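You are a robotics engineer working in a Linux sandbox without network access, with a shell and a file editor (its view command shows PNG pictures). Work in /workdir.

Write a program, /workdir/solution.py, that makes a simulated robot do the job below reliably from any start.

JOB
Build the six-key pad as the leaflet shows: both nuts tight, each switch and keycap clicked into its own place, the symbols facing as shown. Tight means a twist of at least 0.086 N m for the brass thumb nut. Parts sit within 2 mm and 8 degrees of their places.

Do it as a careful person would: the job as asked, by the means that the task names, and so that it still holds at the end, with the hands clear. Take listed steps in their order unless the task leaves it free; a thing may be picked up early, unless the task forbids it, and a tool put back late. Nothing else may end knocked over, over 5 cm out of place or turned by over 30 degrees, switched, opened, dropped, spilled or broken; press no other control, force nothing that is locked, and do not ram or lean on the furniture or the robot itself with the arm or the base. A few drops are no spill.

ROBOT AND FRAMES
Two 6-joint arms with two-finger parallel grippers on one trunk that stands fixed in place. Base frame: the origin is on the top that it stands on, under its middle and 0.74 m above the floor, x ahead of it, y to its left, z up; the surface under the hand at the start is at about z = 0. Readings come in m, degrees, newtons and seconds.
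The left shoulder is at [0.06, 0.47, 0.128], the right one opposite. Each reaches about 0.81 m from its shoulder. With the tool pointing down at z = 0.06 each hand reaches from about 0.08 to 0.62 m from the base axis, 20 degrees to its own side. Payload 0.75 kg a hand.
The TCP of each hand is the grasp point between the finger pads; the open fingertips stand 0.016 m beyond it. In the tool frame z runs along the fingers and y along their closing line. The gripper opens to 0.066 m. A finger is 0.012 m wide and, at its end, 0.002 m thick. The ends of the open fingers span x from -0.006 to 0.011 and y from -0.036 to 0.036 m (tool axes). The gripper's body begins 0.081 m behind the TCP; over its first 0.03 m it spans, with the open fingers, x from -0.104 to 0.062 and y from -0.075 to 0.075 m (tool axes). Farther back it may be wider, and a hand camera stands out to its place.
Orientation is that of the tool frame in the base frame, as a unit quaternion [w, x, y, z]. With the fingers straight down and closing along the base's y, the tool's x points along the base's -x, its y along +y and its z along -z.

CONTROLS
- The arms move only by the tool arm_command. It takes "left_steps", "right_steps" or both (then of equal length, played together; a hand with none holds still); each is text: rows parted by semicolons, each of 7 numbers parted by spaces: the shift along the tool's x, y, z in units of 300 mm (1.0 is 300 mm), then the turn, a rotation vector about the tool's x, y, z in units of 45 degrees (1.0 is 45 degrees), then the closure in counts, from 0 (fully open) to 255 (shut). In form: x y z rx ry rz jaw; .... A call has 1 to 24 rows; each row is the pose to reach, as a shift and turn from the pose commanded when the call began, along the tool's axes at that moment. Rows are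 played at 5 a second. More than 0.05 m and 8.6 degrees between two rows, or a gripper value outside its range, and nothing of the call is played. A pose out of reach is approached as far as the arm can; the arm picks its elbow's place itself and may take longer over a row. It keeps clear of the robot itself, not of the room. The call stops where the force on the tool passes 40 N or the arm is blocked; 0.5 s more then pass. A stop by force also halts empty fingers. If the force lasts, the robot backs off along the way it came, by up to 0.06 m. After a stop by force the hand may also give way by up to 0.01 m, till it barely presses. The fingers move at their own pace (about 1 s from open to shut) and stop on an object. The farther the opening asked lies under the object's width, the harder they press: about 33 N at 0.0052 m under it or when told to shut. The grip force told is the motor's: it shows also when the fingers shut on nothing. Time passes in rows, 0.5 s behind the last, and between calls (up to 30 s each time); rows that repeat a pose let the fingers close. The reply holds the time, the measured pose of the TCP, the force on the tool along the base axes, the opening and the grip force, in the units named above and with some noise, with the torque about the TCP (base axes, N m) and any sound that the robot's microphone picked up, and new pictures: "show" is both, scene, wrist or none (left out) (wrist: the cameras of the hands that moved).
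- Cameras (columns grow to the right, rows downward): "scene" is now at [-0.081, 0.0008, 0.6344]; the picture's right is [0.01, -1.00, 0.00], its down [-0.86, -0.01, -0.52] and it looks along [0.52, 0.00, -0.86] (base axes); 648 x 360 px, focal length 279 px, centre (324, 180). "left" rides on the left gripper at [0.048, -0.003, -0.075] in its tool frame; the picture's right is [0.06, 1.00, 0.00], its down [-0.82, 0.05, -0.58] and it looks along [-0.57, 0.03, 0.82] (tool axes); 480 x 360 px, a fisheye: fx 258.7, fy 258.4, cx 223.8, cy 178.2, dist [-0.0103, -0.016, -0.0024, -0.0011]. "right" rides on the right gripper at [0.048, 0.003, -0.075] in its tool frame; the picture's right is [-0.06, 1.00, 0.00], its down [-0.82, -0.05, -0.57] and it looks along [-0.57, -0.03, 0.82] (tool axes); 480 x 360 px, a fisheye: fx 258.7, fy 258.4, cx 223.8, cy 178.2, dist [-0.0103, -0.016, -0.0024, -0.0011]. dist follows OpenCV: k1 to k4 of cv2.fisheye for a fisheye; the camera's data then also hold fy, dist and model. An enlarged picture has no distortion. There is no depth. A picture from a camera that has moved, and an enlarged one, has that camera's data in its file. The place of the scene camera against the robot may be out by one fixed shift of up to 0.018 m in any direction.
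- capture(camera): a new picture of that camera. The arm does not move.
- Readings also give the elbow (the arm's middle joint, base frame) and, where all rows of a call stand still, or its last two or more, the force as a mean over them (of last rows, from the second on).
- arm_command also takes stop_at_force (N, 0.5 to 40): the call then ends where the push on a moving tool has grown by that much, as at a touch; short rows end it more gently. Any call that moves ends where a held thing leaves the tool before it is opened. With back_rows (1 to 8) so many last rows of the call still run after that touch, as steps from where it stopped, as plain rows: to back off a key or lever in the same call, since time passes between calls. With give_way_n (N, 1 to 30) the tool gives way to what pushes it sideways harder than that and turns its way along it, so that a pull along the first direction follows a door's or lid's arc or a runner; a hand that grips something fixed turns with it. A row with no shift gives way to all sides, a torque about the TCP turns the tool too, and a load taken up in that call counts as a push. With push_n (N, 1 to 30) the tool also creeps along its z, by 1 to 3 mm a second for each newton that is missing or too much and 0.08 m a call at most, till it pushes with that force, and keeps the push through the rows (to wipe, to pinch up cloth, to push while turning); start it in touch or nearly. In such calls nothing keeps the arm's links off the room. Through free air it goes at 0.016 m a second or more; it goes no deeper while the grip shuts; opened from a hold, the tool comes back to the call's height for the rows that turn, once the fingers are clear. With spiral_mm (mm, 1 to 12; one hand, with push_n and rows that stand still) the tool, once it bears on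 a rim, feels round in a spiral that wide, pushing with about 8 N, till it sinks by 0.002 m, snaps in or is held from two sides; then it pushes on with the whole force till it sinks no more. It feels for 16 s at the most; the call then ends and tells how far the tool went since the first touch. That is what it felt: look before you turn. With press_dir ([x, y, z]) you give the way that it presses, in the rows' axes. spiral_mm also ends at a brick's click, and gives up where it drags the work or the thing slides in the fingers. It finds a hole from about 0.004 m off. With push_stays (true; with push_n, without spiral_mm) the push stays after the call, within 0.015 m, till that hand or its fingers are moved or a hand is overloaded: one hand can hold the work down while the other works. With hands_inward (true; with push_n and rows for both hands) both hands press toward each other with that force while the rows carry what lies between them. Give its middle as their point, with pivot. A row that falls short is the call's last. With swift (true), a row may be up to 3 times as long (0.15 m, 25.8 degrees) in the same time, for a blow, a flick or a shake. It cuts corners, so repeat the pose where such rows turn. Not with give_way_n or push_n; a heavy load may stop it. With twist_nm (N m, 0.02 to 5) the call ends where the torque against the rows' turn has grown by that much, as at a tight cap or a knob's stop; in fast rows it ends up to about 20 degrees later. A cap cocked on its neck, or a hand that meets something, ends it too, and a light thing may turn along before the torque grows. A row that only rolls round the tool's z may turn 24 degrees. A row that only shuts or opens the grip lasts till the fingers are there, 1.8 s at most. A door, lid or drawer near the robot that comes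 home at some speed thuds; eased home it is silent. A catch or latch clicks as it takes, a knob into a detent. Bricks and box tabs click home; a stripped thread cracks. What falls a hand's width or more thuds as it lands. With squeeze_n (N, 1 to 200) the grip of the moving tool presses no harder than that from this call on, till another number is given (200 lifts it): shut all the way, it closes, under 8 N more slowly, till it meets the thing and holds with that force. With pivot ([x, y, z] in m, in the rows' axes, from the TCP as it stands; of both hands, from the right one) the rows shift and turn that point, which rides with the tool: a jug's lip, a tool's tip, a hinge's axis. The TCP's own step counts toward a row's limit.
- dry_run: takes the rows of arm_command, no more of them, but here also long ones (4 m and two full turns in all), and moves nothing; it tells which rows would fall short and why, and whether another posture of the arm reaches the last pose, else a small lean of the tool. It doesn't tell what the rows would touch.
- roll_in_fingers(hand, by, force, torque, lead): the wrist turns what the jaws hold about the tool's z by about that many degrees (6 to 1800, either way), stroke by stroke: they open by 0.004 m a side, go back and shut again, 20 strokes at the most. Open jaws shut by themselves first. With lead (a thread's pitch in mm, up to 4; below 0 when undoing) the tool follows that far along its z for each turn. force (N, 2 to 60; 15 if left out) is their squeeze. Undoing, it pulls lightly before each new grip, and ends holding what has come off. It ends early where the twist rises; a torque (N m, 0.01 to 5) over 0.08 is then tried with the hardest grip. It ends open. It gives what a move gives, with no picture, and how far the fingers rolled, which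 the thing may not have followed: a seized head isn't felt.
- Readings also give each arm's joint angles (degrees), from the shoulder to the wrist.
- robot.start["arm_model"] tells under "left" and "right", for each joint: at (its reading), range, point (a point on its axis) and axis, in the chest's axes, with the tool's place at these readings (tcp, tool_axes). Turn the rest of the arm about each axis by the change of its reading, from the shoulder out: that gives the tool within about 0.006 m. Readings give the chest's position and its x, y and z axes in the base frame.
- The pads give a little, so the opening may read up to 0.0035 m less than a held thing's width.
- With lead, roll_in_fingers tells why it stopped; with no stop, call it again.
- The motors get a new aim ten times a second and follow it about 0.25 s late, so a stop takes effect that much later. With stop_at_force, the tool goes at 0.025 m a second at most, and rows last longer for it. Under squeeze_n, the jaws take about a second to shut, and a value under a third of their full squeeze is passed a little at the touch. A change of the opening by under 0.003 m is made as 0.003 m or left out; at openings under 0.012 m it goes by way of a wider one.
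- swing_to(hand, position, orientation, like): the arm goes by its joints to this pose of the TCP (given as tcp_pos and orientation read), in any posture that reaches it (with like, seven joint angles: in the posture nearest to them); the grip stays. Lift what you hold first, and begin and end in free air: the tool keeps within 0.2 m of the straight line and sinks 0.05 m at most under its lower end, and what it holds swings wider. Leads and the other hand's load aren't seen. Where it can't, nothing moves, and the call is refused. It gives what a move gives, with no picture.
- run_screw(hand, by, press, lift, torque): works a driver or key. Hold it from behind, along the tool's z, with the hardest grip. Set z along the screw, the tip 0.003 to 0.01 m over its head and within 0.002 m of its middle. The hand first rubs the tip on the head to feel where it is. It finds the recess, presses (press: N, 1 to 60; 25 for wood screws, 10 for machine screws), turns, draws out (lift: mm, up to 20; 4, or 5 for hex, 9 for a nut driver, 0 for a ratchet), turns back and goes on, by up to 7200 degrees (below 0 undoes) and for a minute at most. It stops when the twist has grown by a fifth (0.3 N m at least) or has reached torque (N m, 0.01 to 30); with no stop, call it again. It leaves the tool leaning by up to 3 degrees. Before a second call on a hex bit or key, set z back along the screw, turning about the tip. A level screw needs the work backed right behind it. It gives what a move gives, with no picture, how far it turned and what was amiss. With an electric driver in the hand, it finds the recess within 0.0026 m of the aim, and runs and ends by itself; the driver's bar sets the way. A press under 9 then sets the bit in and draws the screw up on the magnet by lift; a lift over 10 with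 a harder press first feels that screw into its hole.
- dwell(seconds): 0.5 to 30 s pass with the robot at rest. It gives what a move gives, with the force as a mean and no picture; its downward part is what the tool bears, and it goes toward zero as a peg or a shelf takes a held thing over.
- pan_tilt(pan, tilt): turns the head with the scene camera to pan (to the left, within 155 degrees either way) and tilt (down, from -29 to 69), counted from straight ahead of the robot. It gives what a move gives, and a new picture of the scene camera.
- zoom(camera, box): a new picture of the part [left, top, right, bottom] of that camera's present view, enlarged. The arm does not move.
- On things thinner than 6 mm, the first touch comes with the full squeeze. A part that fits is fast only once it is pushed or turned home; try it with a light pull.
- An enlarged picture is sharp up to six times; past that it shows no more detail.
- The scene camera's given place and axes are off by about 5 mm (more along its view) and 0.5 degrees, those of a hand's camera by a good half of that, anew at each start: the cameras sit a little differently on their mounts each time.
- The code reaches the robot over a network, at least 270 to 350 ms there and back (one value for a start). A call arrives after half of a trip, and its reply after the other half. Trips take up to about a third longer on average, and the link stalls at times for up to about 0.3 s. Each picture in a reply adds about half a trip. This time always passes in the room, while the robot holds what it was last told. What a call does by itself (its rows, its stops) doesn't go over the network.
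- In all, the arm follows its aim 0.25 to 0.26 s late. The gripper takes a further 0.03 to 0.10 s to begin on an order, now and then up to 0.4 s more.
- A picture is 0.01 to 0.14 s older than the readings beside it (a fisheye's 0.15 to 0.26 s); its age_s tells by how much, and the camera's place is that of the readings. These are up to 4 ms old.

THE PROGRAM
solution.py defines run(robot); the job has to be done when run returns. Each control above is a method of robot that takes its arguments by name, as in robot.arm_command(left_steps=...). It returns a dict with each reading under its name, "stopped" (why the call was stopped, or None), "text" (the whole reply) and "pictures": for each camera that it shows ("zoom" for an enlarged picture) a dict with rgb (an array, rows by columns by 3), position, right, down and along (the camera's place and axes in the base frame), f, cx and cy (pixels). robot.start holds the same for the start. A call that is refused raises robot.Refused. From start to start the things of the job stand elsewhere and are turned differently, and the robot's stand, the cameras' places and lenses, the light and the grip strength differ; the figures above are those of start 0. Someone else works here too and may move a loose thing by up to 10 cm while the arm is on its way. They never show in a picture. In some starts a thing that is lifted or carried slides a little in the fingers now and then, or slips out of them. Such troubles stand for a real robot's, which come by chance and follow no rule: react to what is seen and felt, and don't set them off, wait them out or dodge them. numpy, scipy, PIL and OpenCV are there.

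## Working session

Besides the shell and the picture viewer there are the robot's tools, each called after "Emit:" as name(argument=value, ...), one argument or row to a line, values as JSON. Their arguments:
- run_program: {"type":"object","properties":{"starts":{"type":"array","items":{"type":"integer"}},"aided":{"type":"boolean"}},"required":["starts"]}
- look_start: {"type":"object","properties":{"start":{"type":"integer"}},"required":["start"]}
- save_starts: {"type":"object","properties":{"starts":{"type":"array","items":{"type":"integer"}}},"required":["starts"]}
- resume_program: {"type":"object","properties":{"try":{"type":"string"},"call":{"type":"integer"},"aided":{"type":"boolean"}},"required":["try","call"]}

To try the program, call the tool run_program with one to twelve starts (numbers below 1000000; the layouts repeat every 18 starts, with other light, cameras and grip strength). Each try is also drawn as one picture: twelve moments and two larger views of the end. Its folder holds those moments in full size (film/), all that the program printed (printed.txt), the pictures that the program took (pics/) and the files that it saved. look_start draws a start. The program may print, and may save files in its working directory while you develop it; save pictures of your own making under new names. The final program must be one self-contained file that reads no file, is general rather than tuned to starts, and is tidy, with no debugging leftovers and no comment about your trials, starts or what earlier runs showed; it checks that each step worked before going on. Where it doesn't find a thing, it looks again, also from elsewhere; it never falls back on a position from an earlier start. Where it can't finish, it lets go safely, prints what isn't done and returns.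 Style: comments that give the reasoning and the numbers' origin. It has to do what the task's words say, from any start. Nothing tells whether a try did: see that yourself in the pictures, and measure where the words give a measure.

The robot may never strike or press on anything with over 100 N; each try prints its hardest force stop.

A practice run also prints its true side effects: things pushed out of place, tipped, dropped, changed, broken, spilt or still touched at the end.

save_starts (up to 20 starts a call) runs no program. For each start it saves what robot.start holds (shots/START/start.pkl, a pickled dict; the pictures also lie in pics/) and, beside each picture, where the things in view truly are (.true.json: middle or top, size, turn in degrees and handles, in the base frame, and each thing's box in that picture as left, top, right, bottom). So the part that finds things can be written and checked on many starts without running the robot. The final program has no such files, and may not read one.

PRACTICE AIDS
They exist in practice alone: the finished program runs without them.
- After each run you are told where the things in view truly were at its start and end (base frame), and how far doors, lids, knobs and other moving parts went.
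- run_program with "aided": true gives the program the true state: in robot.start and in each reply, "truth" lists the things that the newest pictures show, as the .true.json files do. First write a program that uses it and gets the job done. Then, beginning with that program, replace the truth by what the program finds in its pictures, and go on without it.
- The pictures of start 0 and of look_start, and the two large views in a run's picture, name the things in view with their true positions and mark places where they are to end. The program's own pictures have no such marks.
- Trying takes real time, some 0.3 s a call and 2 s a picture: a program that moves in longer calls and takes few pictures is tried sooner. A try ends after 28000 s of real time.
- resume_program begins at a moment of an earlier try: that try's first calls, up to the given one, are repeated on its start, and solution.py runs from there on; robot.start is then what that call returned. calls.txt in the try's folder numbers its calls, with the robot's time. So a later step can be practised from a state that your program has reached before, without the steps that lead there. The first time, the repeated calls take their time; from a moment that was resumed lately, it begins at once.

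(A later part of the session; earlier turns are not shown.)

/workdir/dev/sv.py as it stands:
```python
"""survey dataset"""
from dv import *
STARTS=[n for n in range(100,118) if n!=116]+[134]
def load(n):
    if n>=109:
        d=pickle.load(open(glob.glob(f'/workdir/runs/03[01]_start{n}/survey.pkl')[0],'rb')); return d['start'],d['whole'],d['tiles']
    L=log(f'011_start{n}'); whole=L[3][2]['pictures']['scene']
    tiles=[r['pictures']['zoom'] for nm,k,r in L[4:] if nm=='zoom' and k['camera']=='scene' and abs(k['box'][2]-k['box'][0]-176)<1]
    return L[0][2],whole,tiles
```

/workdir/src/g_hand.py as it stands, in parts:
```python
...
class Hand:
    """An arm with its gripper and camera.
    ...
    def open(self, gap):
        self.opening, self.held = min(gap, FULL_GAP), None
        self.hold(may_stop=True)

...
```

```bash
cd /workdir; cat src/j_skills.py src/k_job.py
```

```text
from i_sight import *


# ---------------------------------------------------------------- taking, laying down and mounting parts

TWIST = 0.12            # N m: well over the 0.086 asked for, and under the 0.22 at which the pads slip
NUT_GAP = 26.0          # mm: the open jaws pass round a nut with 4 mm to spare


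def pinch(grasp, part):
    """From BACK over a part: looks once more from close by, goes round it and shuts the jaws."""
    hand = grasp.hand
    hand.glide(part.pose @ grasp.tool @ shift(z=-0.014))
    sight_loose(hand, part, 4 * MM)
    goal = part.pose @ grasp.tool
    hand.glide(goal @ shift(z=-MM), 5 * MM)
    hand.settle(goal, 0.7 * MM, 0.7 * MM)
    if distance(hand.pose, goal) > 2.5 * MM:
        raise Trouble("the fingers do not get round it")
    close_on(hand, part, inverse(grasp.tool), grasp.width)


def close_on(hand, part, grasp, width):
    hand.grip(part.squeeze)
    if not width - 4 < hand.gap < width + 2.5:      # the pads give by up to 3.5 mm
        raise Trouble(f"the jaws shut to {hand.gap:.1f} mm")
    hand.held, hand.grasp = part, grasp


def let_go(hand, gap):
    """Eases off any push, and opens."""
    hand.held.pose = hand.pose @ hand.grasp
    hand.glide(hand.pose)
    hand.open(gap)


def put_down(hand, T):
    """Lays the held part down at pose T, from 0.6 mm over the table."""
    part = hand.held
    hand.travel(shift(z=0.02) @ T @ inverse(hand.grasp))
    with suppress(Trouble):     # unseen, it is taken to sit as it did
        sight_held(hand)
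    goal = shift(z=0.6 * MM) @ T @ inverse(hand.grasp)
    hand.glide(shift(z=2 * MM) @ goal, 5 * MM)
    hand.settle(goal, 3 * MM, 0.6 * MM, [hand.grasp[:3, 3]], tries=3)
    part.pose = shift(*apply(hand.pose, hand.grasp[:3, 3])[:2] - T[:2, 3]) @ T
    hand.open(hand.gap + 10)
    hand.glide(hand.pose @ shift(z=-BACK))


def free_roll(hand, nut, goal):
    """The widest range of the hand's spin at a pose in which its bracket meets nothing."""
    q, sense = hand.joints(goal), np.sign(hand.told.axes[5] @ hand.told.home[:3, 2])
    widest = run = []
    for spin in range(-165, 166, 10) if q is not None else ():
        free = hand.clearance([hand.chain.tool(np.r_[q[:5], spin * sense])], NUT_GAP, nut)[0] > 1.5 * MM
        run = run + [spin] if free else []
        widest = max(widest, run, key=len)
    if len(widest) < 8:
        raise Trouble("there is no room to turn it")
    return widest[0], widest[-1], q[5] * sense


def insert(hand, seat):
    """Brings the held part over a seat (in the pad's frame), and lowers it till it has gone in."""
    part, pad = hand.held, hand.room.base.pose

    def over(height):
        return shift(z=height) @ pad @ seat @ inverse(hand.grasp)

    if isinstance(part, Nut):       # the first stroke is to be a whole one
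        first, _, spin = free_roll(hand, part, over(0))
        seat = seat @ turn("z", spin - first)
    hand.travel(over(part.entry + 0.012))
    pad = sight_both(hand)
    for _ in range(5):
        hand.glide(over(part.entry + 3 * MM), 5 * MM)
        pad = sight_both(hand)
        hand.settle(over(part.entry + 1.5 * MM), 0.5 * MM, MM, apply(hand.grasp, part.marks), tries=8)
        hand.glide(over(part.landing), 1.5 * MM)
        if isinstance(part, Switch):
            # Its hole leaves 0.15 mm a side, which is finer than the arm: it feels its way in.
            hand.hold(2, may_stop=True, push_n=18, spiral_mm=2)
        elif isinstance(part, Piece):
            hand.press(over(part.landing), 3, 6, 6)
        pad = sight_both(hand)
        if clicked(hand) or part.sits(part.pose, pad, part.caught):
            return pad
    raise Trouble("it does not go in")


def clicked(hand):
    return "snap" in hand.heard or "click" in hand.heard


def lower_board(hand, pad):
    board = hand.held
    height = release_height(board, inverse(hand.grasp), hand.gap) + 0.5 * MM
    hand.glide(shift(z=height - board.standing(board.pose, pad)[1]) @ hand.pose, 2 * MM)


def click_home(hand):
    """Presses harder and harder till it clicks; the robot itself stops at 40 N."""
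    here = hand.pose
    for force in (10, 14, 18, 22, 26, 30, 34, 38, 42):
        if clicked(hand) or hand.press(here, force - 2, force, force, may_stop=True):
            break
    return clicked(hand)


def stroke(hand, degrees, step):
    """Turns the held nut by up to so many degrees; tells whether the twist ended that."""
    # Pressed down, the base stays put; left free, it turns along at about 0.08 N m.
    hand.press(hand.pose, 6, 12, 12)
    for _ in range(int(np.ceil(degrees / 110))):
        stopped = hand.roll(degrees / np.ceil(degrees / 110), step, twist_nm=TWIST, may_stop=True)
        if stopped and "torque" not in stopped:
            raise Trouble(stopped)
        if stopped:
            return True
    return False


def tighten(hand, pad):
    """Runs the held nut down, some seven turns, till two strokes in a row end on the twist."""
    nut = hand.held
    first, last, _ = free_roll(hand, nut, hand.pose)
    met = False
    for _ in range(30):
        height, begun = nut.standing(nut.pose, pad)[1], hand.spin
        # A stop comes a quarter of a second late, so the last turns are slow ones.
        was, met = met, stroke(hand, last - begun, 5 if height < 2 * MM else 15)
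        if was and met and hand.spin - begun < 60 and height < nut.home:
            return
        let_go(hand, NUT_GAP)
        hand.anchor()
        hand.roll(first - hand.spin)
        pad = sight_seated(hand, nut)
        if not nut.sits(nut.pose, pad, nut.caught):
            raise Trouble("it has come off its stud")
        nut.pose = shift(*nut.pose[:3, 3]) @ turn("z", bearing(-hand.pose[:3, 0]))
        tool = shift(-TIPS[0, 3], 0, nut.tips) @ DOWN
        hand.settle(nut.pose @ tool, 0.6 * MM, MM)
        close_on(hand, nut, inverse(tool), nut.width)
    raise Trouble("it does not get tight")


def fasten(hand, pad):
    """Drives home the held part that has gone in, and lets it go."""
    part = hand.held
    if isinstance(part, Board):
        lower_board(hand, pad)
    elif isinstance(part, Nut):
        tighten(hand, pad)
        part.fast = True
    else:
        part.fast = click_home(hand)
    let_go(hand, hand.gap + 9)
    hand.lift(0.025)


def is_home(part, pad):
    """A board only has to lie in its place; a piece has to be fast there, too."""
    if isinstance(part, Board):
        return part.sits(part.pose, pad, part.home)
    return part.fast and distance(part.pose, pad @ part.seat) < 2.5 * MM
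from j_skills import *


# ---------------------------------------------------------------- the job

TRIES = 7       # so often a part may go wrong before the job is given up
LEANS = [(yaw, pitch, 0) for pitch in (-15, 0, 20) for yaw in (0, -40, 40, -90, 90, -140, 140)]


class Job:
    def __init__(self, robot):
        self.robot, self.room, self.head = robot, Room(robot.start), Head(robot)
        self.hands = [Hand(robot, side, self.room) for side in ("left", "right")]

    def park(self, but=None):
        for hand in self.hands:
            if hand is not but:
                hand.park()

    def go(self, hand, goal, opening):
        """Only one hand is over the work at a time."""
        self.park(but=hand)
        hand.opening = opening
        hand.travel(goal)

    def go_and_see(self, point, span):
        """Takes the nearer hand to where its camera sees a point from `span` away, or a little farther."""
        for hand in sorted(self.hands, key=lambda hand: np.linalg.norm(hand.shoulder - point)):
            for goal in vantages(hand, point, LEANS, ((span, 0.65), (span + 0.04, 0.65)), 0.012):
                self.go(hand, goal, FULL_GAP)
                return hand
        raise Trouble("no hand gets to see the place")

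    # ---- finding things

    def prepare(self):
        """Calibrates the cameras and arms on the base, and finds all things."""
        for pan, tilt_down in ((0, 62), (8, 58), (-8, 58)):
            try:
                self.robot.pan_tilt(pan=pan, tilt=tilt_down)
                self.park()
                sightings = find_landmarks(self.head.view(), self.room, self.head)
                for hand in self.hands:
                    hand.find_fingers()
                    sight_landmark(hand, sightings)
                    hand.park()
                landmark = self.room.base.pose
                self.survey(tumbled=False)
                base = self.room.base.pose
                if base is None or distance(base, landmark) > 2 * MM or angle(base, landmark) > 1:
                    raise Trouble("the base was moved while the arms were calibrated on it")
                self.room.base.pose = landmark
                return
            except Trouble as trouble:
                print(f"Looking again: {trouble}.")
                for part in self.room.parts:
                    part.pose = None
        raise Trouble("the cameras do not show the work")

    def survey(self, tumbled=True):
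        """With the arms out of the way, checks where everything is."""
        self.park()
        room, view = self.room, self.head.view()
        find_leaflet(view, room)
        for thing in room.things(room.robot, room.leaflet):
            if not thing.mounted:
                thing.pose = find_again(view, room, thing)
        find_missing(view, room, tumbled)

    def hunt(self, thing):
        """Looks for a missing thing with the scene camera, and then all over the table with the hands'."""
        self.survey()
        places = [(x, y * side, 0) for side in (1, -1) for x, y in
                  ((0.2, 0.08), (0.38, 0.08), (0.38, 0.26), (0.5, 0.3), (0.38, 0.44), (0.2, 0.26), (0.03, 0.26), (0.03, 0.09))]
        for place in np.array(places):
            if thing.pose is not None:
                return
            with suppress(Trouble):
                hand = self.go_and_see(place, 0.24)
                view = top_view(hand.look([place], 0.15))
                fingers = Thing("fingers", finger_screen(hand.gap))
                fingers.pose = hand.pose
                view.blind = cover(view, [fingers], 4)
                find_missing(view, self.room, tumbled=True)
        if thing.pose is None:
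            raise Trouble(f"no camera shows the {thing.name}")

    # ---- building

    def approach(self, part):
        """Chooses a grasp and brings its hand over the part; the close look may change the choice."""
        there = None
        for _ in range(3):
            grasp = choose_grasp(self.hands, part)
            if grasp is None and there is not None:
                break
            if grasp is None:       # the scene camera's millimetres may be all that is missing
                there = self.go_and_see(part.pose[:3, 3], 0.15)
            else:
                goal = part.pose @ grasp.tool @ shift(z=-BACK)
                if there is grasp.hand and distance(there.pose, goal) < 0.018 and angle(there.pose, goal) < 15:
                    there.opening = grasp.opening
                    return grasp
                there = grasp.hand
                self.go(there, goal, grasp.opening)
            sight_loose(there, part, 0.01)
        if grasp is None:
            raise Trouble("neither hand can get at it")
        return grasp

    def lay_down(self, hand, roll=False):
        """Puts the held part on the table, as it lay before or rolled one step nearer to upright."""
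        part, tilted = hand.held, self.lay
        rest = next_rest(part, tilted) if roll else min(part.rests, key=lambda rest: abs(rest - tilted))
        put_down(hand, choose_spot(self.hands, hand, rest))

    def advance(self, part):
        """Takes a part one step on: to a better place, nearer to upright, or home."""
        for thing in (self.room.base, part):
            if thing.pose is None:
                self.hunt(thing)
        grasp, pad = self.approach(part), self.room.base.pose
        hand, begun = grasp.hand, False
        hand.heard, self.lay = "", tilt(part.pose)
        if distance(part.pose, pad @ part.seat) < part.entry + 4 * MM:      # left there by an earlier try
            pad = sight_pad(hand, hand.look(apply(part.pose, part.shape.corners), 15 * MM), part)
            part.mounted = is_home(part, pad)
            if part.mounted:
                return
            begun = isinstance(part, Piece) and grasp.purpose == "seat" and part.sits(part.pose, pad, part.caught)
        part.fast = False
        pinch(grasp, part)
        if not begun:
            hand.lift(0.025)
            sight_held(hand)
            seat = choose_seat(hand, part, inverse(hand.grasp), hand.gap)[1] if grasp.purpose == "seat" else None
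            if seat is None:
                return self.lay_down(hand, grasp.purpose == "roll")
            pad = insert(hand, seat)
        fasten(hand, pad)
        part.mounted = is_home(part, sight_seated(hand, part))
        if not part.mounted:
            raise Trouble("it is not home")

    def free_hands(self):
        """After a mishap: lays down what a hand still holds, and backs the fingers out."""
        for hand in self.hands:
            part = hand.held
            if part is not None and hand.gap > 8:
                part.pose = hand.pose @ hand.grasp
                # What is on its stud or has clicked in would take the pad along.
                if not (isinstance(part, Piece) and distance(part.pose, self.room.base.pose @ part.seat) < part.caught + MM):
                    with suppress(Trouble):
                        hand.lift(0.025)
                        self.lay_down(hand)
                if hand.held is not None:
                    with suppress(Trouble):
                        hand.glide(shift(z=-hand.pose[2, 3]) @ hand.pose, 5 * MM, stop_at_force=8, may_stop=True)
            if hand.pose[2, 3] < 0.06 or hand.held is not None:
                hand.open(hand.gap + 8)
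                with suppress(Trouble):
                    hand.lift(0.03)

    def look_over(self):
        """Checks each nut and the top of each key; one that has left its place is to be fitted again."""
        parts = self.room.parts
        shown = [part for part, above in zip(parts[2:], [None] * 2 + parts[10:] + [None] * 6)
                 if part.mounted and not (above and above.mounted)]
        if shown:
            hand = self.go_and_see(apply(self.room.base.pose, (0, 0, 0.03)), 0.15)
        for part in shown:
            with suppress(Trouble):
                part.mounted = is_home(part, sight_seated(hand, part))

    def build(self):
        """Fits the parts in the leaflet's order, till a look over the whole pad finds all of them home."""
        parts, mishaps, steps = self.room.parts, Counter(), Counter()
        while not all(part.mounted for part in parts):
            part = next(part for part in parts if not part.mounted)
            steps[part] += 1
            if mishaps[part] >= TRIES or steps[part] > 3 * TRIES:
                raise Trouble(f"the {part.name} cannot be fitted")
            try:
                self.advance(part)
                if all(part.mounted for part in parts):
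                    self.look_over()
            except (Trouble, self.robot.Refused) as trouble:
                print(f"The {part.name}: {trouble}.")
                mishaps[part] += 1
                self.free_hands()
                with suppress(Trouble):
                    self.survey()


def run(robot):
    job = Job(robot)
    try:
        job.prepare()
        job.build()
    except (Trouble, robot.Refused) as trouble:
        print(f"Giving up: {trouble}.")
    job.free_hands()
    with suppress(Trouble):
        job.park()
    undone = [part.name for part in job.room.parts if not part.mounted]
    print("Not fitted: " + ", ".join(undone) + "." if undone else "The pad is built.")
```

```bash
cd /workdir; cat dev/trial.py dev/mock.py dev/dv.py
```

```text
"""dev wrapper: logs every step of src/k_job.py into trace.txt and saves overlays"""
import sys,time,traceback,os,pickle,builtins
sys.path.insert(0,'/workdir/dev')
SRC=os.environ.get('SRC','/workdir/src')
from dv import *
import k_job,j_skills,i_sight,h_plan,g_hand,f_survey
from k_job import *
MODS=[k_job,j_skills,i_sight,h_plan,g_hand,f_survey]
F=None; S={'n':0,'t':0,'pic':0,'depth':0,'truth':{}}
def L(*a):
    F.write('[%4d %6.1f] '%(S['n'],S['t'])+'  '*S['depth']+' '.join(str(x) for x in a)+'\n'); F.flush()
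class Spy:
    def __init__(s,robot): s._r=robot; s.start=robot.start; s.Refused=robot.Refused
    def __getattr__(s,name):
        def f(**k):
            try: r=getattr(s._r,name)(**k)
            except s.Refused as e: L('REFUSED',name,e); raise
            S['n']+=1; S['t']=r.get('time',S['t'])
            if 'left_wrist_force' in r: S['last']=r
            t=r.get('truth')
            if t:
                S['now']=t if isinstance(t,list) else t['things']
                for x in S['now']: S['truth'][x['name']]=x
            extra=[l for l in r.get('text','').split('\n') if l and not l.startswith(('time','left_','right_','chest','head ','head_','left joints','right joints'))] if name not in('zoom','capture','pan_tilt') else [l for l in r.get('text','').split('\n') if l.startswith('heard')]
            if extra: L('*',name,[e.replace('; the commanded pose is now the measured one','') for e in extra])
            return r
        return f
def patch(name,after=None,before=None):
    orig=getattr(k_job,name)
    def f(*a,**k):
        if before: before(*a,**k)
        S['depth']+=1
        try: r=orig(*a,**k)
        finally: S['depth']-=1
        if after: after(r,*a,**k)
        return r
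    for m in MODS:
        if hasattr(m,name): setattr(m,name,f)
def method(cls,name,after=None,before=None,indent=1):
    orig=getattr(cls,name)
    def f(*a,**k):
        if before: before(*a,**k)
        S['depth']+=indent
        try: r=orig(*a,**k)
        finally: S['depth']-=indent
        if after: after(r,*a,**k)
        return r
    setattr(cls,name,f)
def overlay(pic,shape,T,screen):
    S['pic']+=1; os.makedirs('ov',exist_ok=True)
    im=pic.rgb if T is None else draw(pic,shape,T,screen=screen,step=6)
    cv2.imwrite('ov/%03d.jpg'%S['pic'],im[...,::-1],[cv2.IMWRITE_JPEG_QUALITY,85]); return S['pic']
def fit_done(r,pic,shape,stages,screen):
    S['fit']='ov%d %s'%(overlay(pic,shape,r.pose if r else stages[0][0][0],screen),'%.2f/%d'%(r.share,r.count) if r else 'NONE')
    if r is None or r.share<.6:
        L('LOW',S['fit']); pickle.dump((pic,shape,[(g,re) for g,re,_ in stages],screen),open('ov/%03d.pkl'%S['pic'],'wb'))
def frc(h): r=S['last']; return 'F%s Tz%.2f gap%.1f'%(r[h.side+'_wrist_force'],r[h.side+'_wrist_torque'][2],h.gap)
def off(part,pad): seat=pad@part.seat; return '%s aside %.2f h %.2f'%(show(inverse(seat)@part.like(part.pose,seat)),*(x*1e3 for x in part.standing(part.pose,pad)))
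def keep(key): return lambda h,*a,**k: S.__setitem__(key,{'T':a[0].pose if a and hasattr(a[0],'shape') else None,'G':h.grasp,'B':h.room.base.pose})
def install():
    patch('best_fit',fit_done)
    patch('sight_loose',lambda r,h,p,re:L('loose',S['fit'],show(inverse(S['a']['T'])@p.pose),'at',p.pose[:3,3]*1e3,'tilt %.0f'%tilt(p.pose)),keep('a'))
    patch('sight_held',lambda r,h,*a:L('held',S['fit'],show(inverse(S['b']['G'])@h.grasp),'gap %.1f'%h.gap),keep('b'))
    patch('sight_pad',lambda r,h,pic,p:L('pad',S['fit'],show(inverse(S['c']['B']@p.seat)@r@p.seat)),keep('c'))
    patch('sight_both',lambda r,h:L('both',off(h.held,r),frc(h)))
    patch('sight_seated',lambda r,h,p:L('seated',p.name,S['fit'],off(p,r)))
    patch('choose_grasp',lambda g,H,p:L('grasp',None if g is None else '%s %s %.1f open %.0f %s'%(g.hand.side,g.purpose,g.cost,g.opening,g.tool[:3,3]*1e3)))
    patch('choose_spot',lambda T,H,h,rest:L('spot',T[:3,3]*1e3,rest))
    patch('close_on',lambda r,h,*a:L('closed',frc(h)))
    patch('free_roll',lambda r,*a:L('roll range',r))
    patch('stroke',lambda r,h,d,s:L('stroke',round(d),s,r,'spin %.0f'%h.spin,frc(h)))
    patch('click_home',lambda r,h:L('click',r,frc(h)))
    patch('calibrate',lambda r,s:L('cal',len(s),r[-1].round(1),'max',r.max().round(1),[c.chain.offsets for c in {s[-1].camera} if hasattr(c,'chain')]))
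    method(Hand,'settle',lambda r,h,g,*a,**k:L('settle',r,show(inverse(g)@h.pose)))
    method(Hand,'press',lambda r,h,g,*a,**k:L('press',a,frc(h),((h.pose[:3,3]-g[:3,3])*1e3)))
    method(Hand,'travel',lambda r,h,g,*a,**k:L('travel',h.side,g[:3,3]*1e3,h.q.round(0)))
    method(Hand,'find_fingers',lambda r,h:L('fingers',h.camera[:3,3]*1e3))
    method(Job,'advance',None,lambda j,p:L('=====',p.name,'cpu %.0f'%time.process_time()))
    method(Job,'survey',lambda r,j,**k:L('survey missing',[t.name for t in [j.room.base,j.room.tray,*j.room.stands,*j.room.parts] if t.pose is None],'base',None if j.room.base.pose is None else show(j.room.base.pose)))
    method(Job,'free_hands',None,lambda j:L('free hands'))
    method(Job,'hunt',None,lambda j,t:L('hunt',t.name))
    method(Job,'look_over',None,lambda j:L('look over'))
    method(Job,'__init__',lambda r,j,robot:S.__setitem__('job',j))
    def say(*a): L('PRINT',*a); builtins.print('%.0fs'%S['t'],*[str(x)[:150] for x in a])
    k_job.print=say
def main(robot,body=None):
    global F; F=open('trace.txt','w'); install(); t0=time.time(); R=Spy(robot)
    try: (body or k_job.run)(R)
    except Exception: L(traceback.format_exc()); print(traceback.format_exc()[-600:])
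    R.capture(camera='scene'); pickle.dump(S.get('now'),open('truth_end.pkl','wb'))
    print('sim %.0f s, real %.0f s, cpu %.0f s, calls %d'%(S['t'],time.time()-t0,time.process_time(),S['n']))
"""kinematic mock: no vision, perfect arm"""
import trial
from trial import *
from sv import load,STARTS
POSES=pickle.load(open('/workdir/dev/poses.pkl','rb'))
class Refused(Exception): pass
class Mock:
    Refused=Refused
    def __init__(s,n):
        s.start=load(n)[0]; s.ch={k:Chain(s.start,k) for k in('left','right')}; s.t=0
        s.q={k:np.array(s.start[k+'_joint angles'])[JOINTS] for k in s.ch}; s.order={k:reading(s.start,k) for k in s.ch}; s.gap={k:66 for k in s.ch}; s.width=15; s.turned=0; s.worst=1
    def reply(s,text='',stopped=None):
        r={'text':text,'stopped':stopped,'time':s.t,'pictures':{'zoom':s.start['pictures']['left']}}
        for k,c in s.ch.items():
            q=s.q[k]; T=c.tool(q); x,y,z,w=Rotation.from_matrix(T[:3,:3]).as_quat()
            r.update({k+'_tcp_pos':T[:3,3],k+'_orientation':[w,x,y,z],k+'_joint angles':np.insert(q,2,0),k+'_finger_gap':s.gap[k]*MM,k+'_wrist_force':[0,0,0],k+'_wrist_torque':[0,0,0]})
        return r
    def arm_command(s,left_steps=None,right_steps=None,**o):
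        k='left' if left_steps else 'right'; rows=np.array([[float(v) for v in r.split()] for r in (left_steps or right_steps).split(';')]); c=s.ch[k]
        assert len(rows)<=24; last=s.order[k]; q=s.q[k]; q0=q
        for r in rows:
            T=s.order[k]@from_vector(r[:6]*((.3,)*3+(45*DEG,)*3))
            assert distance(T,last)<.05 and (angle(T,last)<8.6 or angle(T,last)<24 and abs(T[:3,2]@last[:3,2])>.99999),(distance(T,last),angle(T,last))
            q=c.solve(T,q); assert q is not None; assert (q>c.limits[:,0]).all() and (q<c.limits[:,1]).all(),q; last=T
        s.order[k]=last; sag,fr=c.slack(q); d=q+sag-q0; s.q[k]=q0+d-np.clip(d,-fr,fr); s.t+=len(rows)*.2+.85
        s.gap[k]=66*(1-rows[-1,6]/255) if rows[-1,6]<255 else s.width
        if 'twist_nm' in o:
            s.turned+=abs(q[5]-q0[5])
            if s.turned>2500: s.q[k]=q0; s.order[k]=c.tool(q0); return s.reply('','torque')
        if 'spiral_mm' in o: s.order[k]=c.tool(s.q[k])
        return s.reply('heard: snap')
    def dwell(s,seconds): s.t+=seconds+.35; return s.reply()
    def zoom(s,**k): s.t+=.5; return s.reply()
    capture=pan_tilt=zoom
    def swing_to(s,hand,position,orientation):
        w,x,y,z=orientation; s.order[hand]=pose(Rotation.from_quat([x,y,z,w]).as_matrix(),position); s.t+=1.5; return s.reply()
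def body(R):
    job=Job(R); room=job.room; n=N[0]
    for x,T in zip([room.leaflet,room.tray,*room.stands,room.base,*room.parts],POSES[n]): x.pose=T.copy()
    for p in room.parts[2:4]: p.pose=flat(p.pose)
    for p in room.parts[:2]:
        if p.pose[2,3]>.008 and tilt(p.pose)<3: p.pose[2,3]=.014
    job.park()
    for h in job.hands:
        sg=[]; sight_landmark(h,sg); print(h.side,len(sg),end=' '); h.park()
    job.survey=lambda **k:job.park()
    job.build(); job.park(); print('done',n,end=' ')
N=[0]
def setup():
    def bf(pic,shape,stages,screen): G=stages[0][0]; return Fit(G[len(G)//2],1,100)
    i_sight.best_fit=k_job.best_fit=bf; trial.overlay=lambda *a:0
    i_sight.read_symbol=lambda pic,p,T,s:T
    i_sight.search_closely=lambda *a:Fit(np.eye(4),1); i_sight.calibrate=lambda s:np.zeros(1); i_sight.Sighting=lambda *a:None; k_job.calibrate=lambda s:np.zeros(1)
    def close(hand,part,grasp,width,o=j_skills.close_on): M[0].width=width-1; o(hand,part,grasp,width)
    k_job.close_on=close
    def ins(hand,seat,o=j_skills.insert): M[0].turned=0; return o(hand,seat)
    k_job.insert=ins
M=[0]
if __name__=='__main__':
    n=int(sys.argv[1]); N[0]=n; os.makedirs('/tmp/mock%d'%n,exist_ok=True); os.chdir('/tmp/mock%d'%n); setup(); M[0]=Mock(n)
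    _p=trial.patch
    trial.patch=lambda name,*a,**k:None if name=='calibrate' else _p(name,*a,**k)
    Hand.press=lambda s,goal,*a,**k:s.glide(goal)
    trial.main(M[0],body)
"""dev helpers"""
import sys,pickle,json,glob,os
sys.path.insert(0,'/workdir/src')
from c_vision import *
np.set_printoptions(precision=2,suppress=True,linewidth=200)
def show(T): x=to_vector(T); return np.r_[x[:3]*1000,x[3:]/DEG]
def draw(pic,sh,T,img=None,col=(255,0,255),k=1,screen=None,step=3):
    img=cv2.resize(pic.rgb,None,fx=k,fy=k,interpolation=cv2.INTER_CUBIC) if img is None else img
    for u in (Outline(pic,sh,T,step,screen).pixels+.5)*k-.5: cv2.circle(img,(int(round(u[0]*16)),int(round(u[1]*16))),6,col,-1,cv2.LINE_AA,4)
    return img
def grid(imgs,out,cols=3,scale=1):
    h=max(i.shape[0] for i in imgs);w=max(i.shape[1] for i in imgs);M=np.zeros((h*((len(imgs)+cols-1)//cols),w*cols,3),np.uint8)
    for k,i in enumerate(imgs): M[k//cols*h:k//cols*h+i.shape[0],k%cols*w:k%cols*w+i.shape[1]]=i
    if scale!=1: M=cv2.resize(M,None,fx=scale,fy=scale,interpolation=cv2.INTER_AREA)
    cv2.imwrite('/workdir/pics/'+out,M[...,::-1])
def log(run): return pickle.load(open(glob.glob(f'/workdir/runs/{run}*/log.pkl')[0],'rb'))
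def truth(n):
    out={}
    for m in (n%18,n%18+18,n%18+36):
        for f in glob.glob(f'/workdir/shots/{m}/pics/*.true.json'):
            for t in json.load(open(f))['things']:
                k=t['name']
                if k in out and np.linalg.norm(np.subtract(out[k]['centre'],t['centre']))>.01: k+='2'
                out[k]=t
    return out
def tcp(r,s):
    q=r[s+'_orientation']; return pose(Rotation.from_quat([*q[1:],q[0]]).as_matrix(),r[s+'_tcp_pos'])
def bundle(groups,make,par,free,rounds=(4,3,2),prior=None,pw=0.3,screen=None):
    """groups: list of dict(pics=[(pic,arg)],T=pose,T0=); make(arg,**par)->Shape. Linearised joint solve."""
    for r in rounds:
        for it in range(2):
            H=np.eye(len(free))*pw**2; g=np.zeros(len(free)); back=[]; shares=[]
            for G in groups:
                Js=[];Ps=[];rs=[];ws=[]
                for pic,arg in G['pics']:
                    sh=make(arg,**par); o=Outline(pic,sh,G['T'],screen=G.get('screen'))
                    if len(o.points)<5: continue
                    o.match(r); res,J=o.misfit(G['T']); e=sh.edges[o.edge]; d=e[:,3:6]-e[:,:3]; t=((o.points-e[:,:3])*d).sum(1)/(d*d).sum(1)
                    cols=[]
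                    for k in free:
                        key=(str(arg),k)
                        e2=make(arg,**{**par,k:par[k]+1e-3}).edges[o.edge]
                        dp=(e2[:,:3]+(e2[:,3:6]-e2[:,:3])*t[:,None]-o.points)/1e-3
                        cols.append((J[:,:3]*dp).sum(1))
                    Js.append(J);Ps.append(np.stack(cols,1));rs.append(res);ws.append(o.weights/(1+(res/max(.5,r*.3))**2)); shares.append(np.mean((np.abs(res)<1)*np.minimum(1,o.weights/.4)))
                J,P,res,w=map(np.concatenate,(Js,Ps,rs,ws))
                L=np.diag(1/np.array(prior or (.05,.05,.05,1,1,1))**2)*10
                A=J.T@(J*w[:,None])+L; b=J.T@(res*w)-(L@to_vector(inverse(G['T0'])@G['T']) if 'T0' in G else 0); Bm=J.T@(P*w[:,None]); Ai=np.linalg.inv(A)
                H+=P.T@(P*w[:,None])-Bm.T@Ai@Bm; g+=P.T@(res*w)-Bm.T@Ai@b; back.append((Ai,b,Bm))
            x=np.linalg.solve(H,g); par={**par,**{k:par[k]+v for k,v in zip(free,x)}}
            for G,(Ai,b,Bm) in zip(groups,back): G['T']=G['T']@from_vector(Ai@(b-Bm@x))
    print({k:(round(float(par[k]),2),round(float(s),2)) for k,s in zip(free,np.sqrt(np.diag(np.linalg.inv(H))))},'share',np.round(np.percentile(shares,[0,25,50,100]),2))
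    return par
```

```bash
cd /workdir; python - <<'E'
import re
s=open('src/k_job.py').read()
s=s.replace('''        self.hands = [Hand(robot, side, self.room) for side in ("left", "right")]
''','''        self.hands = [Hand(robot, side, self.room) for side in ("left", "right")]
        self.lay = 0.0      # the tilt at which the part in hand lay
''')
open('src/k_job.py','w').write(s)
E
nproc; free -g
```

```text
2
               total        used        free      shared  buff/cache   available
Mem:               3           0           3           0           0           3
Swap:              0           0           0
```

Emit:
run_program(
  starts=[105,107,2],
  aided=true,
)

```text
start 105: the program ran to its end; ended at 1224 s after 736 calls; force stops 0; side effects: none; picture: runs/032_start105/film.png
truly, at the start (base frame, m): keypad base middle [0.265, 0.011, 0.016], turned -88.0 degrees; keypad circuit board middle [0.36, 0.226, 0.016], turned -91.0 degrees; switch plate middle [0.348, -0.218, 0.017], turned -89.0 degrees; brass thumb nut middle [0.435, -0.025, 0.006], turned 0.0 degrees; brass thumb nut middle [0.355, -0.023, 0.006], turned 155.0 degrees; red key switch middle [0.169, 0.346, 0.008], turned -101.0 degrees; yellow key switch middle [0.19, 0.146, 0.008], turned -99.0 degrees; blue key switch middle [0.341, 0.387, 0.008], turned 75.0 degrees; brown key switch middle [0.179, -0.024, 0.008], turned 49.0 degrees; green key switch middle [0.371, 0.08, 0.008], turned 54.0 degrees; purple key switch middle [0.416, 0.201, 0.008], turned -38.0 degrees; white keycap middle [0.225, -0.154, 0.006], turned 2.0 degrees; teal keycap middle [0.17, -0.273, 0.006], turned -116.0 degrees; grey keycap middle [0.207, -0.227, 0.006], turned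 -130.0 degrees; orange keycap middle [0.388, -0.095, 0.006], turned -50.0 degrees; black keycap middle [0.132, 0.075, 0.006], turned 134.0 degrees
truly, at the end (base frame, m): keypad base middle [0.264, 0.007, 0.016], turned -90.0 degrees; keypad circuit board middle [0.273, 0.007, 0.021], turned -90.0 degrees; switch plate middle [0.264, 0.006, 0.023], turned -90.0 degrees; brass thumb nut middle [0.265, -0.068, 0.033], turned 105.0 degrees; brass thumb nut middle [0.264, 0.082, 0.032], turned -76.0 degrees; red key switch middle [0.169, 0.346, 0.008], turned -101.0 degrees; yellow key switch middle [0.19, 0.146, 0.008], turned -99.0 degrees; blue key switch middle [0.341, 0.387, 0.008], turned 75.0 degrees; brown key switch middle [0.179, -0.024, 0.008], turned 49.0 degrees; green key switch middle [0.371, 0.08, 0.008], turned 54.0 degrees; purple key switch middle [0.416, 0.201, 0.008], turned -38.0 degrees; white keycap middle [0.225, -0.154, 0.006], turned 2.0 degrees; teal keycap middle [0.17, -0.273, 0.006], turned -116.0 degrees; grey keycap middle [0.207, -0.227, 0.006], turned -130.0 degrees; orange keycap middle [0.388, -0.095, 0.006], turned -50.0 degrees; black keycap middle [0.132, 0.075, 0.006], turned 134.0 degrees
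573s The left thumb nut: it has come off its stud.
687s The right thumb nut: the fingers do not get round it.
747s The right thumb nut: the fingers do not get round it.
858s The right thumb nut: it has come off its stud.
963s The right thumb nut: it has come off its stud.
1076s The right thumb nut: it has come off its stud.
1138s The right thumb nut: the fingers do not get round it.
1196s The right thumb nut: it has come off its stud.
1215s Giving up: the right thumb nut cannot be fitted.
1215s Not fitted: right thumb nut, red switch, yellow switch, blue switch, brown switch, green switch, purple switch, white keycap, teal keycap, grey keycap
sim 1215 s, real 1792 s, cpu 167 s, calls 736

start 107: the program ran to its end; ended at 1545 s after 968 calls; force stops 0; side effects: none; picture: runs/032_start107/film.png
truly, at the start (base frame, m): keypad base middle [0.294, -0.076, 0.016], turned -83.0 degrees; keypad circuit board middle [0.367, 0.155, 0.016], turned -90.0 degrees; switch plate middle [0.376, -0.325, 0.017], turned -96.0 degrees; brass thumb nut middle [0.209, -0.096, 0.006], turned 59.0 degrees; brass thumb nut middle [0.152, -0.271, 0.006], turned 170.0 degrees; red key switch middle [0.438, -0.03, 0.008], turned -152.0 degrees; yellow key switch middle [0.426, 0.242, 0.008], turned -19.0 degrees; blue key switch middle [0.457, 0.17, 0.008], turned 165.0 degrees; brown key switch middle [0.421, 0.068, 0.008], turned 169.0 degrees; green key switch middle [0.308, 0.063, 0.008], turned 35.0 degrees; purple key switch middle [0.416, -0.08, 0.008], turned -10.0 degrees; white keycap middle [0.194, -0.139, 0.006], turned 54.0 degrees; teal keycap middle [0.17, -0.202, 0.006], turned -18.0 degrees; grey keycap middle [0.214, -0.219, 0.006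], turned -28.0 degrees; orange keycap middle [0.381, -0.001, 0.006], turned 67.0 degrees; black keycap middle [0.447, -0.339, 0.006], turned -39.0 degrees
truly, at the end (base frame, m): keypad base middle [0.32, -0.094, 0.016], turned -54.0 degrees; keypad circuit board middle [0.328, -0.088, 0.021], turned -54.0 degrees; switch plate middle [0.32, -0.094, 0.023], turned -54.0 degrees; brass thumb nut middle [0.276, -0.034, 0.032], turned -88.0 degrees; brass thumb nut middle [0.364, -0.154, 0.032], turned 129.0 degrees; red key switch middle [0.438, -0.03, 0.008], turned -152.0 degrees; yellow key switch middle [0.426, 0.242, 0.008], turned -19.0 degrees; blue key switch middle [0.457, 0.17, 0.008], turned 165.0 degrees; brown key switch middle [0.421, 0.068, 0.008], turned 169.0 degrees; green key switch middle [0.308, 0.063, 0.008], turned 35.0 degrees; purple key switch middle [0.416, -0.08, 0.008], turned -10.0 degrees; white keycap middle [0.194, -0.139, 0.006], turned 54.0 degrees; teal keycap middle [0.17, -0.202, 0.006], turned -18.0 degrees; grey keycap middle [0.214, -0.219, 0.006], turned -28.0 degrees; orange keycap middle [0.381, -0.001, 0.006], turned 67.0 degrees; black keycap middle [0.447, -0.339, 0.006], turned -39.0 degrees
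461s The left thumb nut: it does not go in.
661s The left thumb nut: the pad is not where it was last seen.
961s The right thumb nut: it does not go in.
1030s The right thumb nut: the pad is not where it was last seen.
1316s The right thumb nut: it has come off its stud.
1374s The right thumb nut: the pad is not where it was last seen.
1433s The right thumb nut: it is not where it was last seen.
1480s The right thumb nut: neither hand can get at it.
1528s The right thumb nut: neither hand can get at it.
1537s Giving up: the right thumb nut cannot be fitted.
1537s Not fitted: right thumb nut, red switch, yellow switch, blue switch, brown switch, green switch, purple switch, white keycap, teal keycap, grey keycap
sim 1537 s, real 2767 s, cpu 211 s, calls 968

start 2: the program ran to its end; ended at 34 s after 35 calls; force stops 0; side effects: none; picture: runs/032_start2/film.png
truly, at the start (base frame, m): keypad base middle [0.247, 0.011, 0.016], turned 89.0 degrees; keypad circuit board middle [0.37, 0.26, 0.015], turned -87.0 degrees; switch plate middle [0.286, -0.201, 0.003], turned -70.0 degrees; brass thumb nut middle [0.111, -0.059, 0.006], turned 51.0 degrees; brass thumb nut middle [0.437, 0.181, 0.006], turned -150.0 degrees; red key switch middle [0.289, 0.147, 0.008], turned 81.0 degrees; yellow key switch middle [0.386, 0.111, 0.008], turned -95.0 degrees; blue key switch middle [0.153, -0.028, 0.008], turned 13.0 degrees; brown key switch middle [0.413, 0.044, 0.008], turned -81.0 degrees; green key switch middle [0.438, 0.272, 0.008], turned -149.0 degrees; purple key switch middle [0.18, 0.146, 0.008], turned 174.0 degrees; white keycap middle [0.069, -0.099, 0.006], turned -162.0 degrees; teal keycap middle [0.342, 0.0, 0.006], turned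 -73.0 degrees; grey keycap middle [0.136, -0.313, 0.006], turned -126.0 degrees; orange keycap middle [0.159, 0.107, 0.006], turned 69.0 degrees; black keycap middle [0.412, -0.286, 0.006], turned 6.0 degrees
truly, at the end (base frame, m): keypad base middle [0.247, 0.011, 0.016], turned 89.0 degrees; keypad circuit board middle [0.37, 0.26, 0.015], turned -87.0 degrees; switch plate middle [0.286, -0.201, 0.003], turned -70.0 degrees; brass thumb nut middle [0.111, -0.059, 0.006], turned 51.0 degrees; brass thumb nut middle [0.437, 0.181, 0.006], turned -150.0 degrees; red key switch middle [0.289, 0.147, 0.008], turned 81.0 degrees; yellow key switch middle [0.386, 0.111, 0.008], turned -95.0 degrees; blue key switch middle [0.153, -0.028, 0.008], turned 13.0 degrees; brown key switch middle [0.413, 0.044, 0.008], turned -81.0 degrees; green key switch middle [0.438, 0.272, 0.008], turned -149.0 degrees; purple key switch middle [0.18, 0.146, 0.008], turned 174.0 degrees; white keycap middle [0.069, -0.099, 0.006], turned -162.0 degrees; teal keycap middle [0.342, 0.0, 0.006], turned -73.0 degrees; grey keycap middle [0.136, -0.313, 0.006], turned -126.0 degrees; orange keycap middle [0.159, 0.107, 0.006], turned 69.0 degrees; black keycap middle [0.412, -0.286, 0.006], turned 6.0 degrees
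11s Looking again: the scene camera shows no base.
18s Looking again: the scene camera shows no base.
26s Looking again: the scene camera shows no base.
26s Giving up: the cameras do not show the work.
26s Not fitted: circuit board, switch plate, left thumb nut, right thumb nut, red switch, yellow switch, blue switch, brown switch, green switch, purple s
sim 26 s, real 40 s, cpu 9 s, calls 35
```

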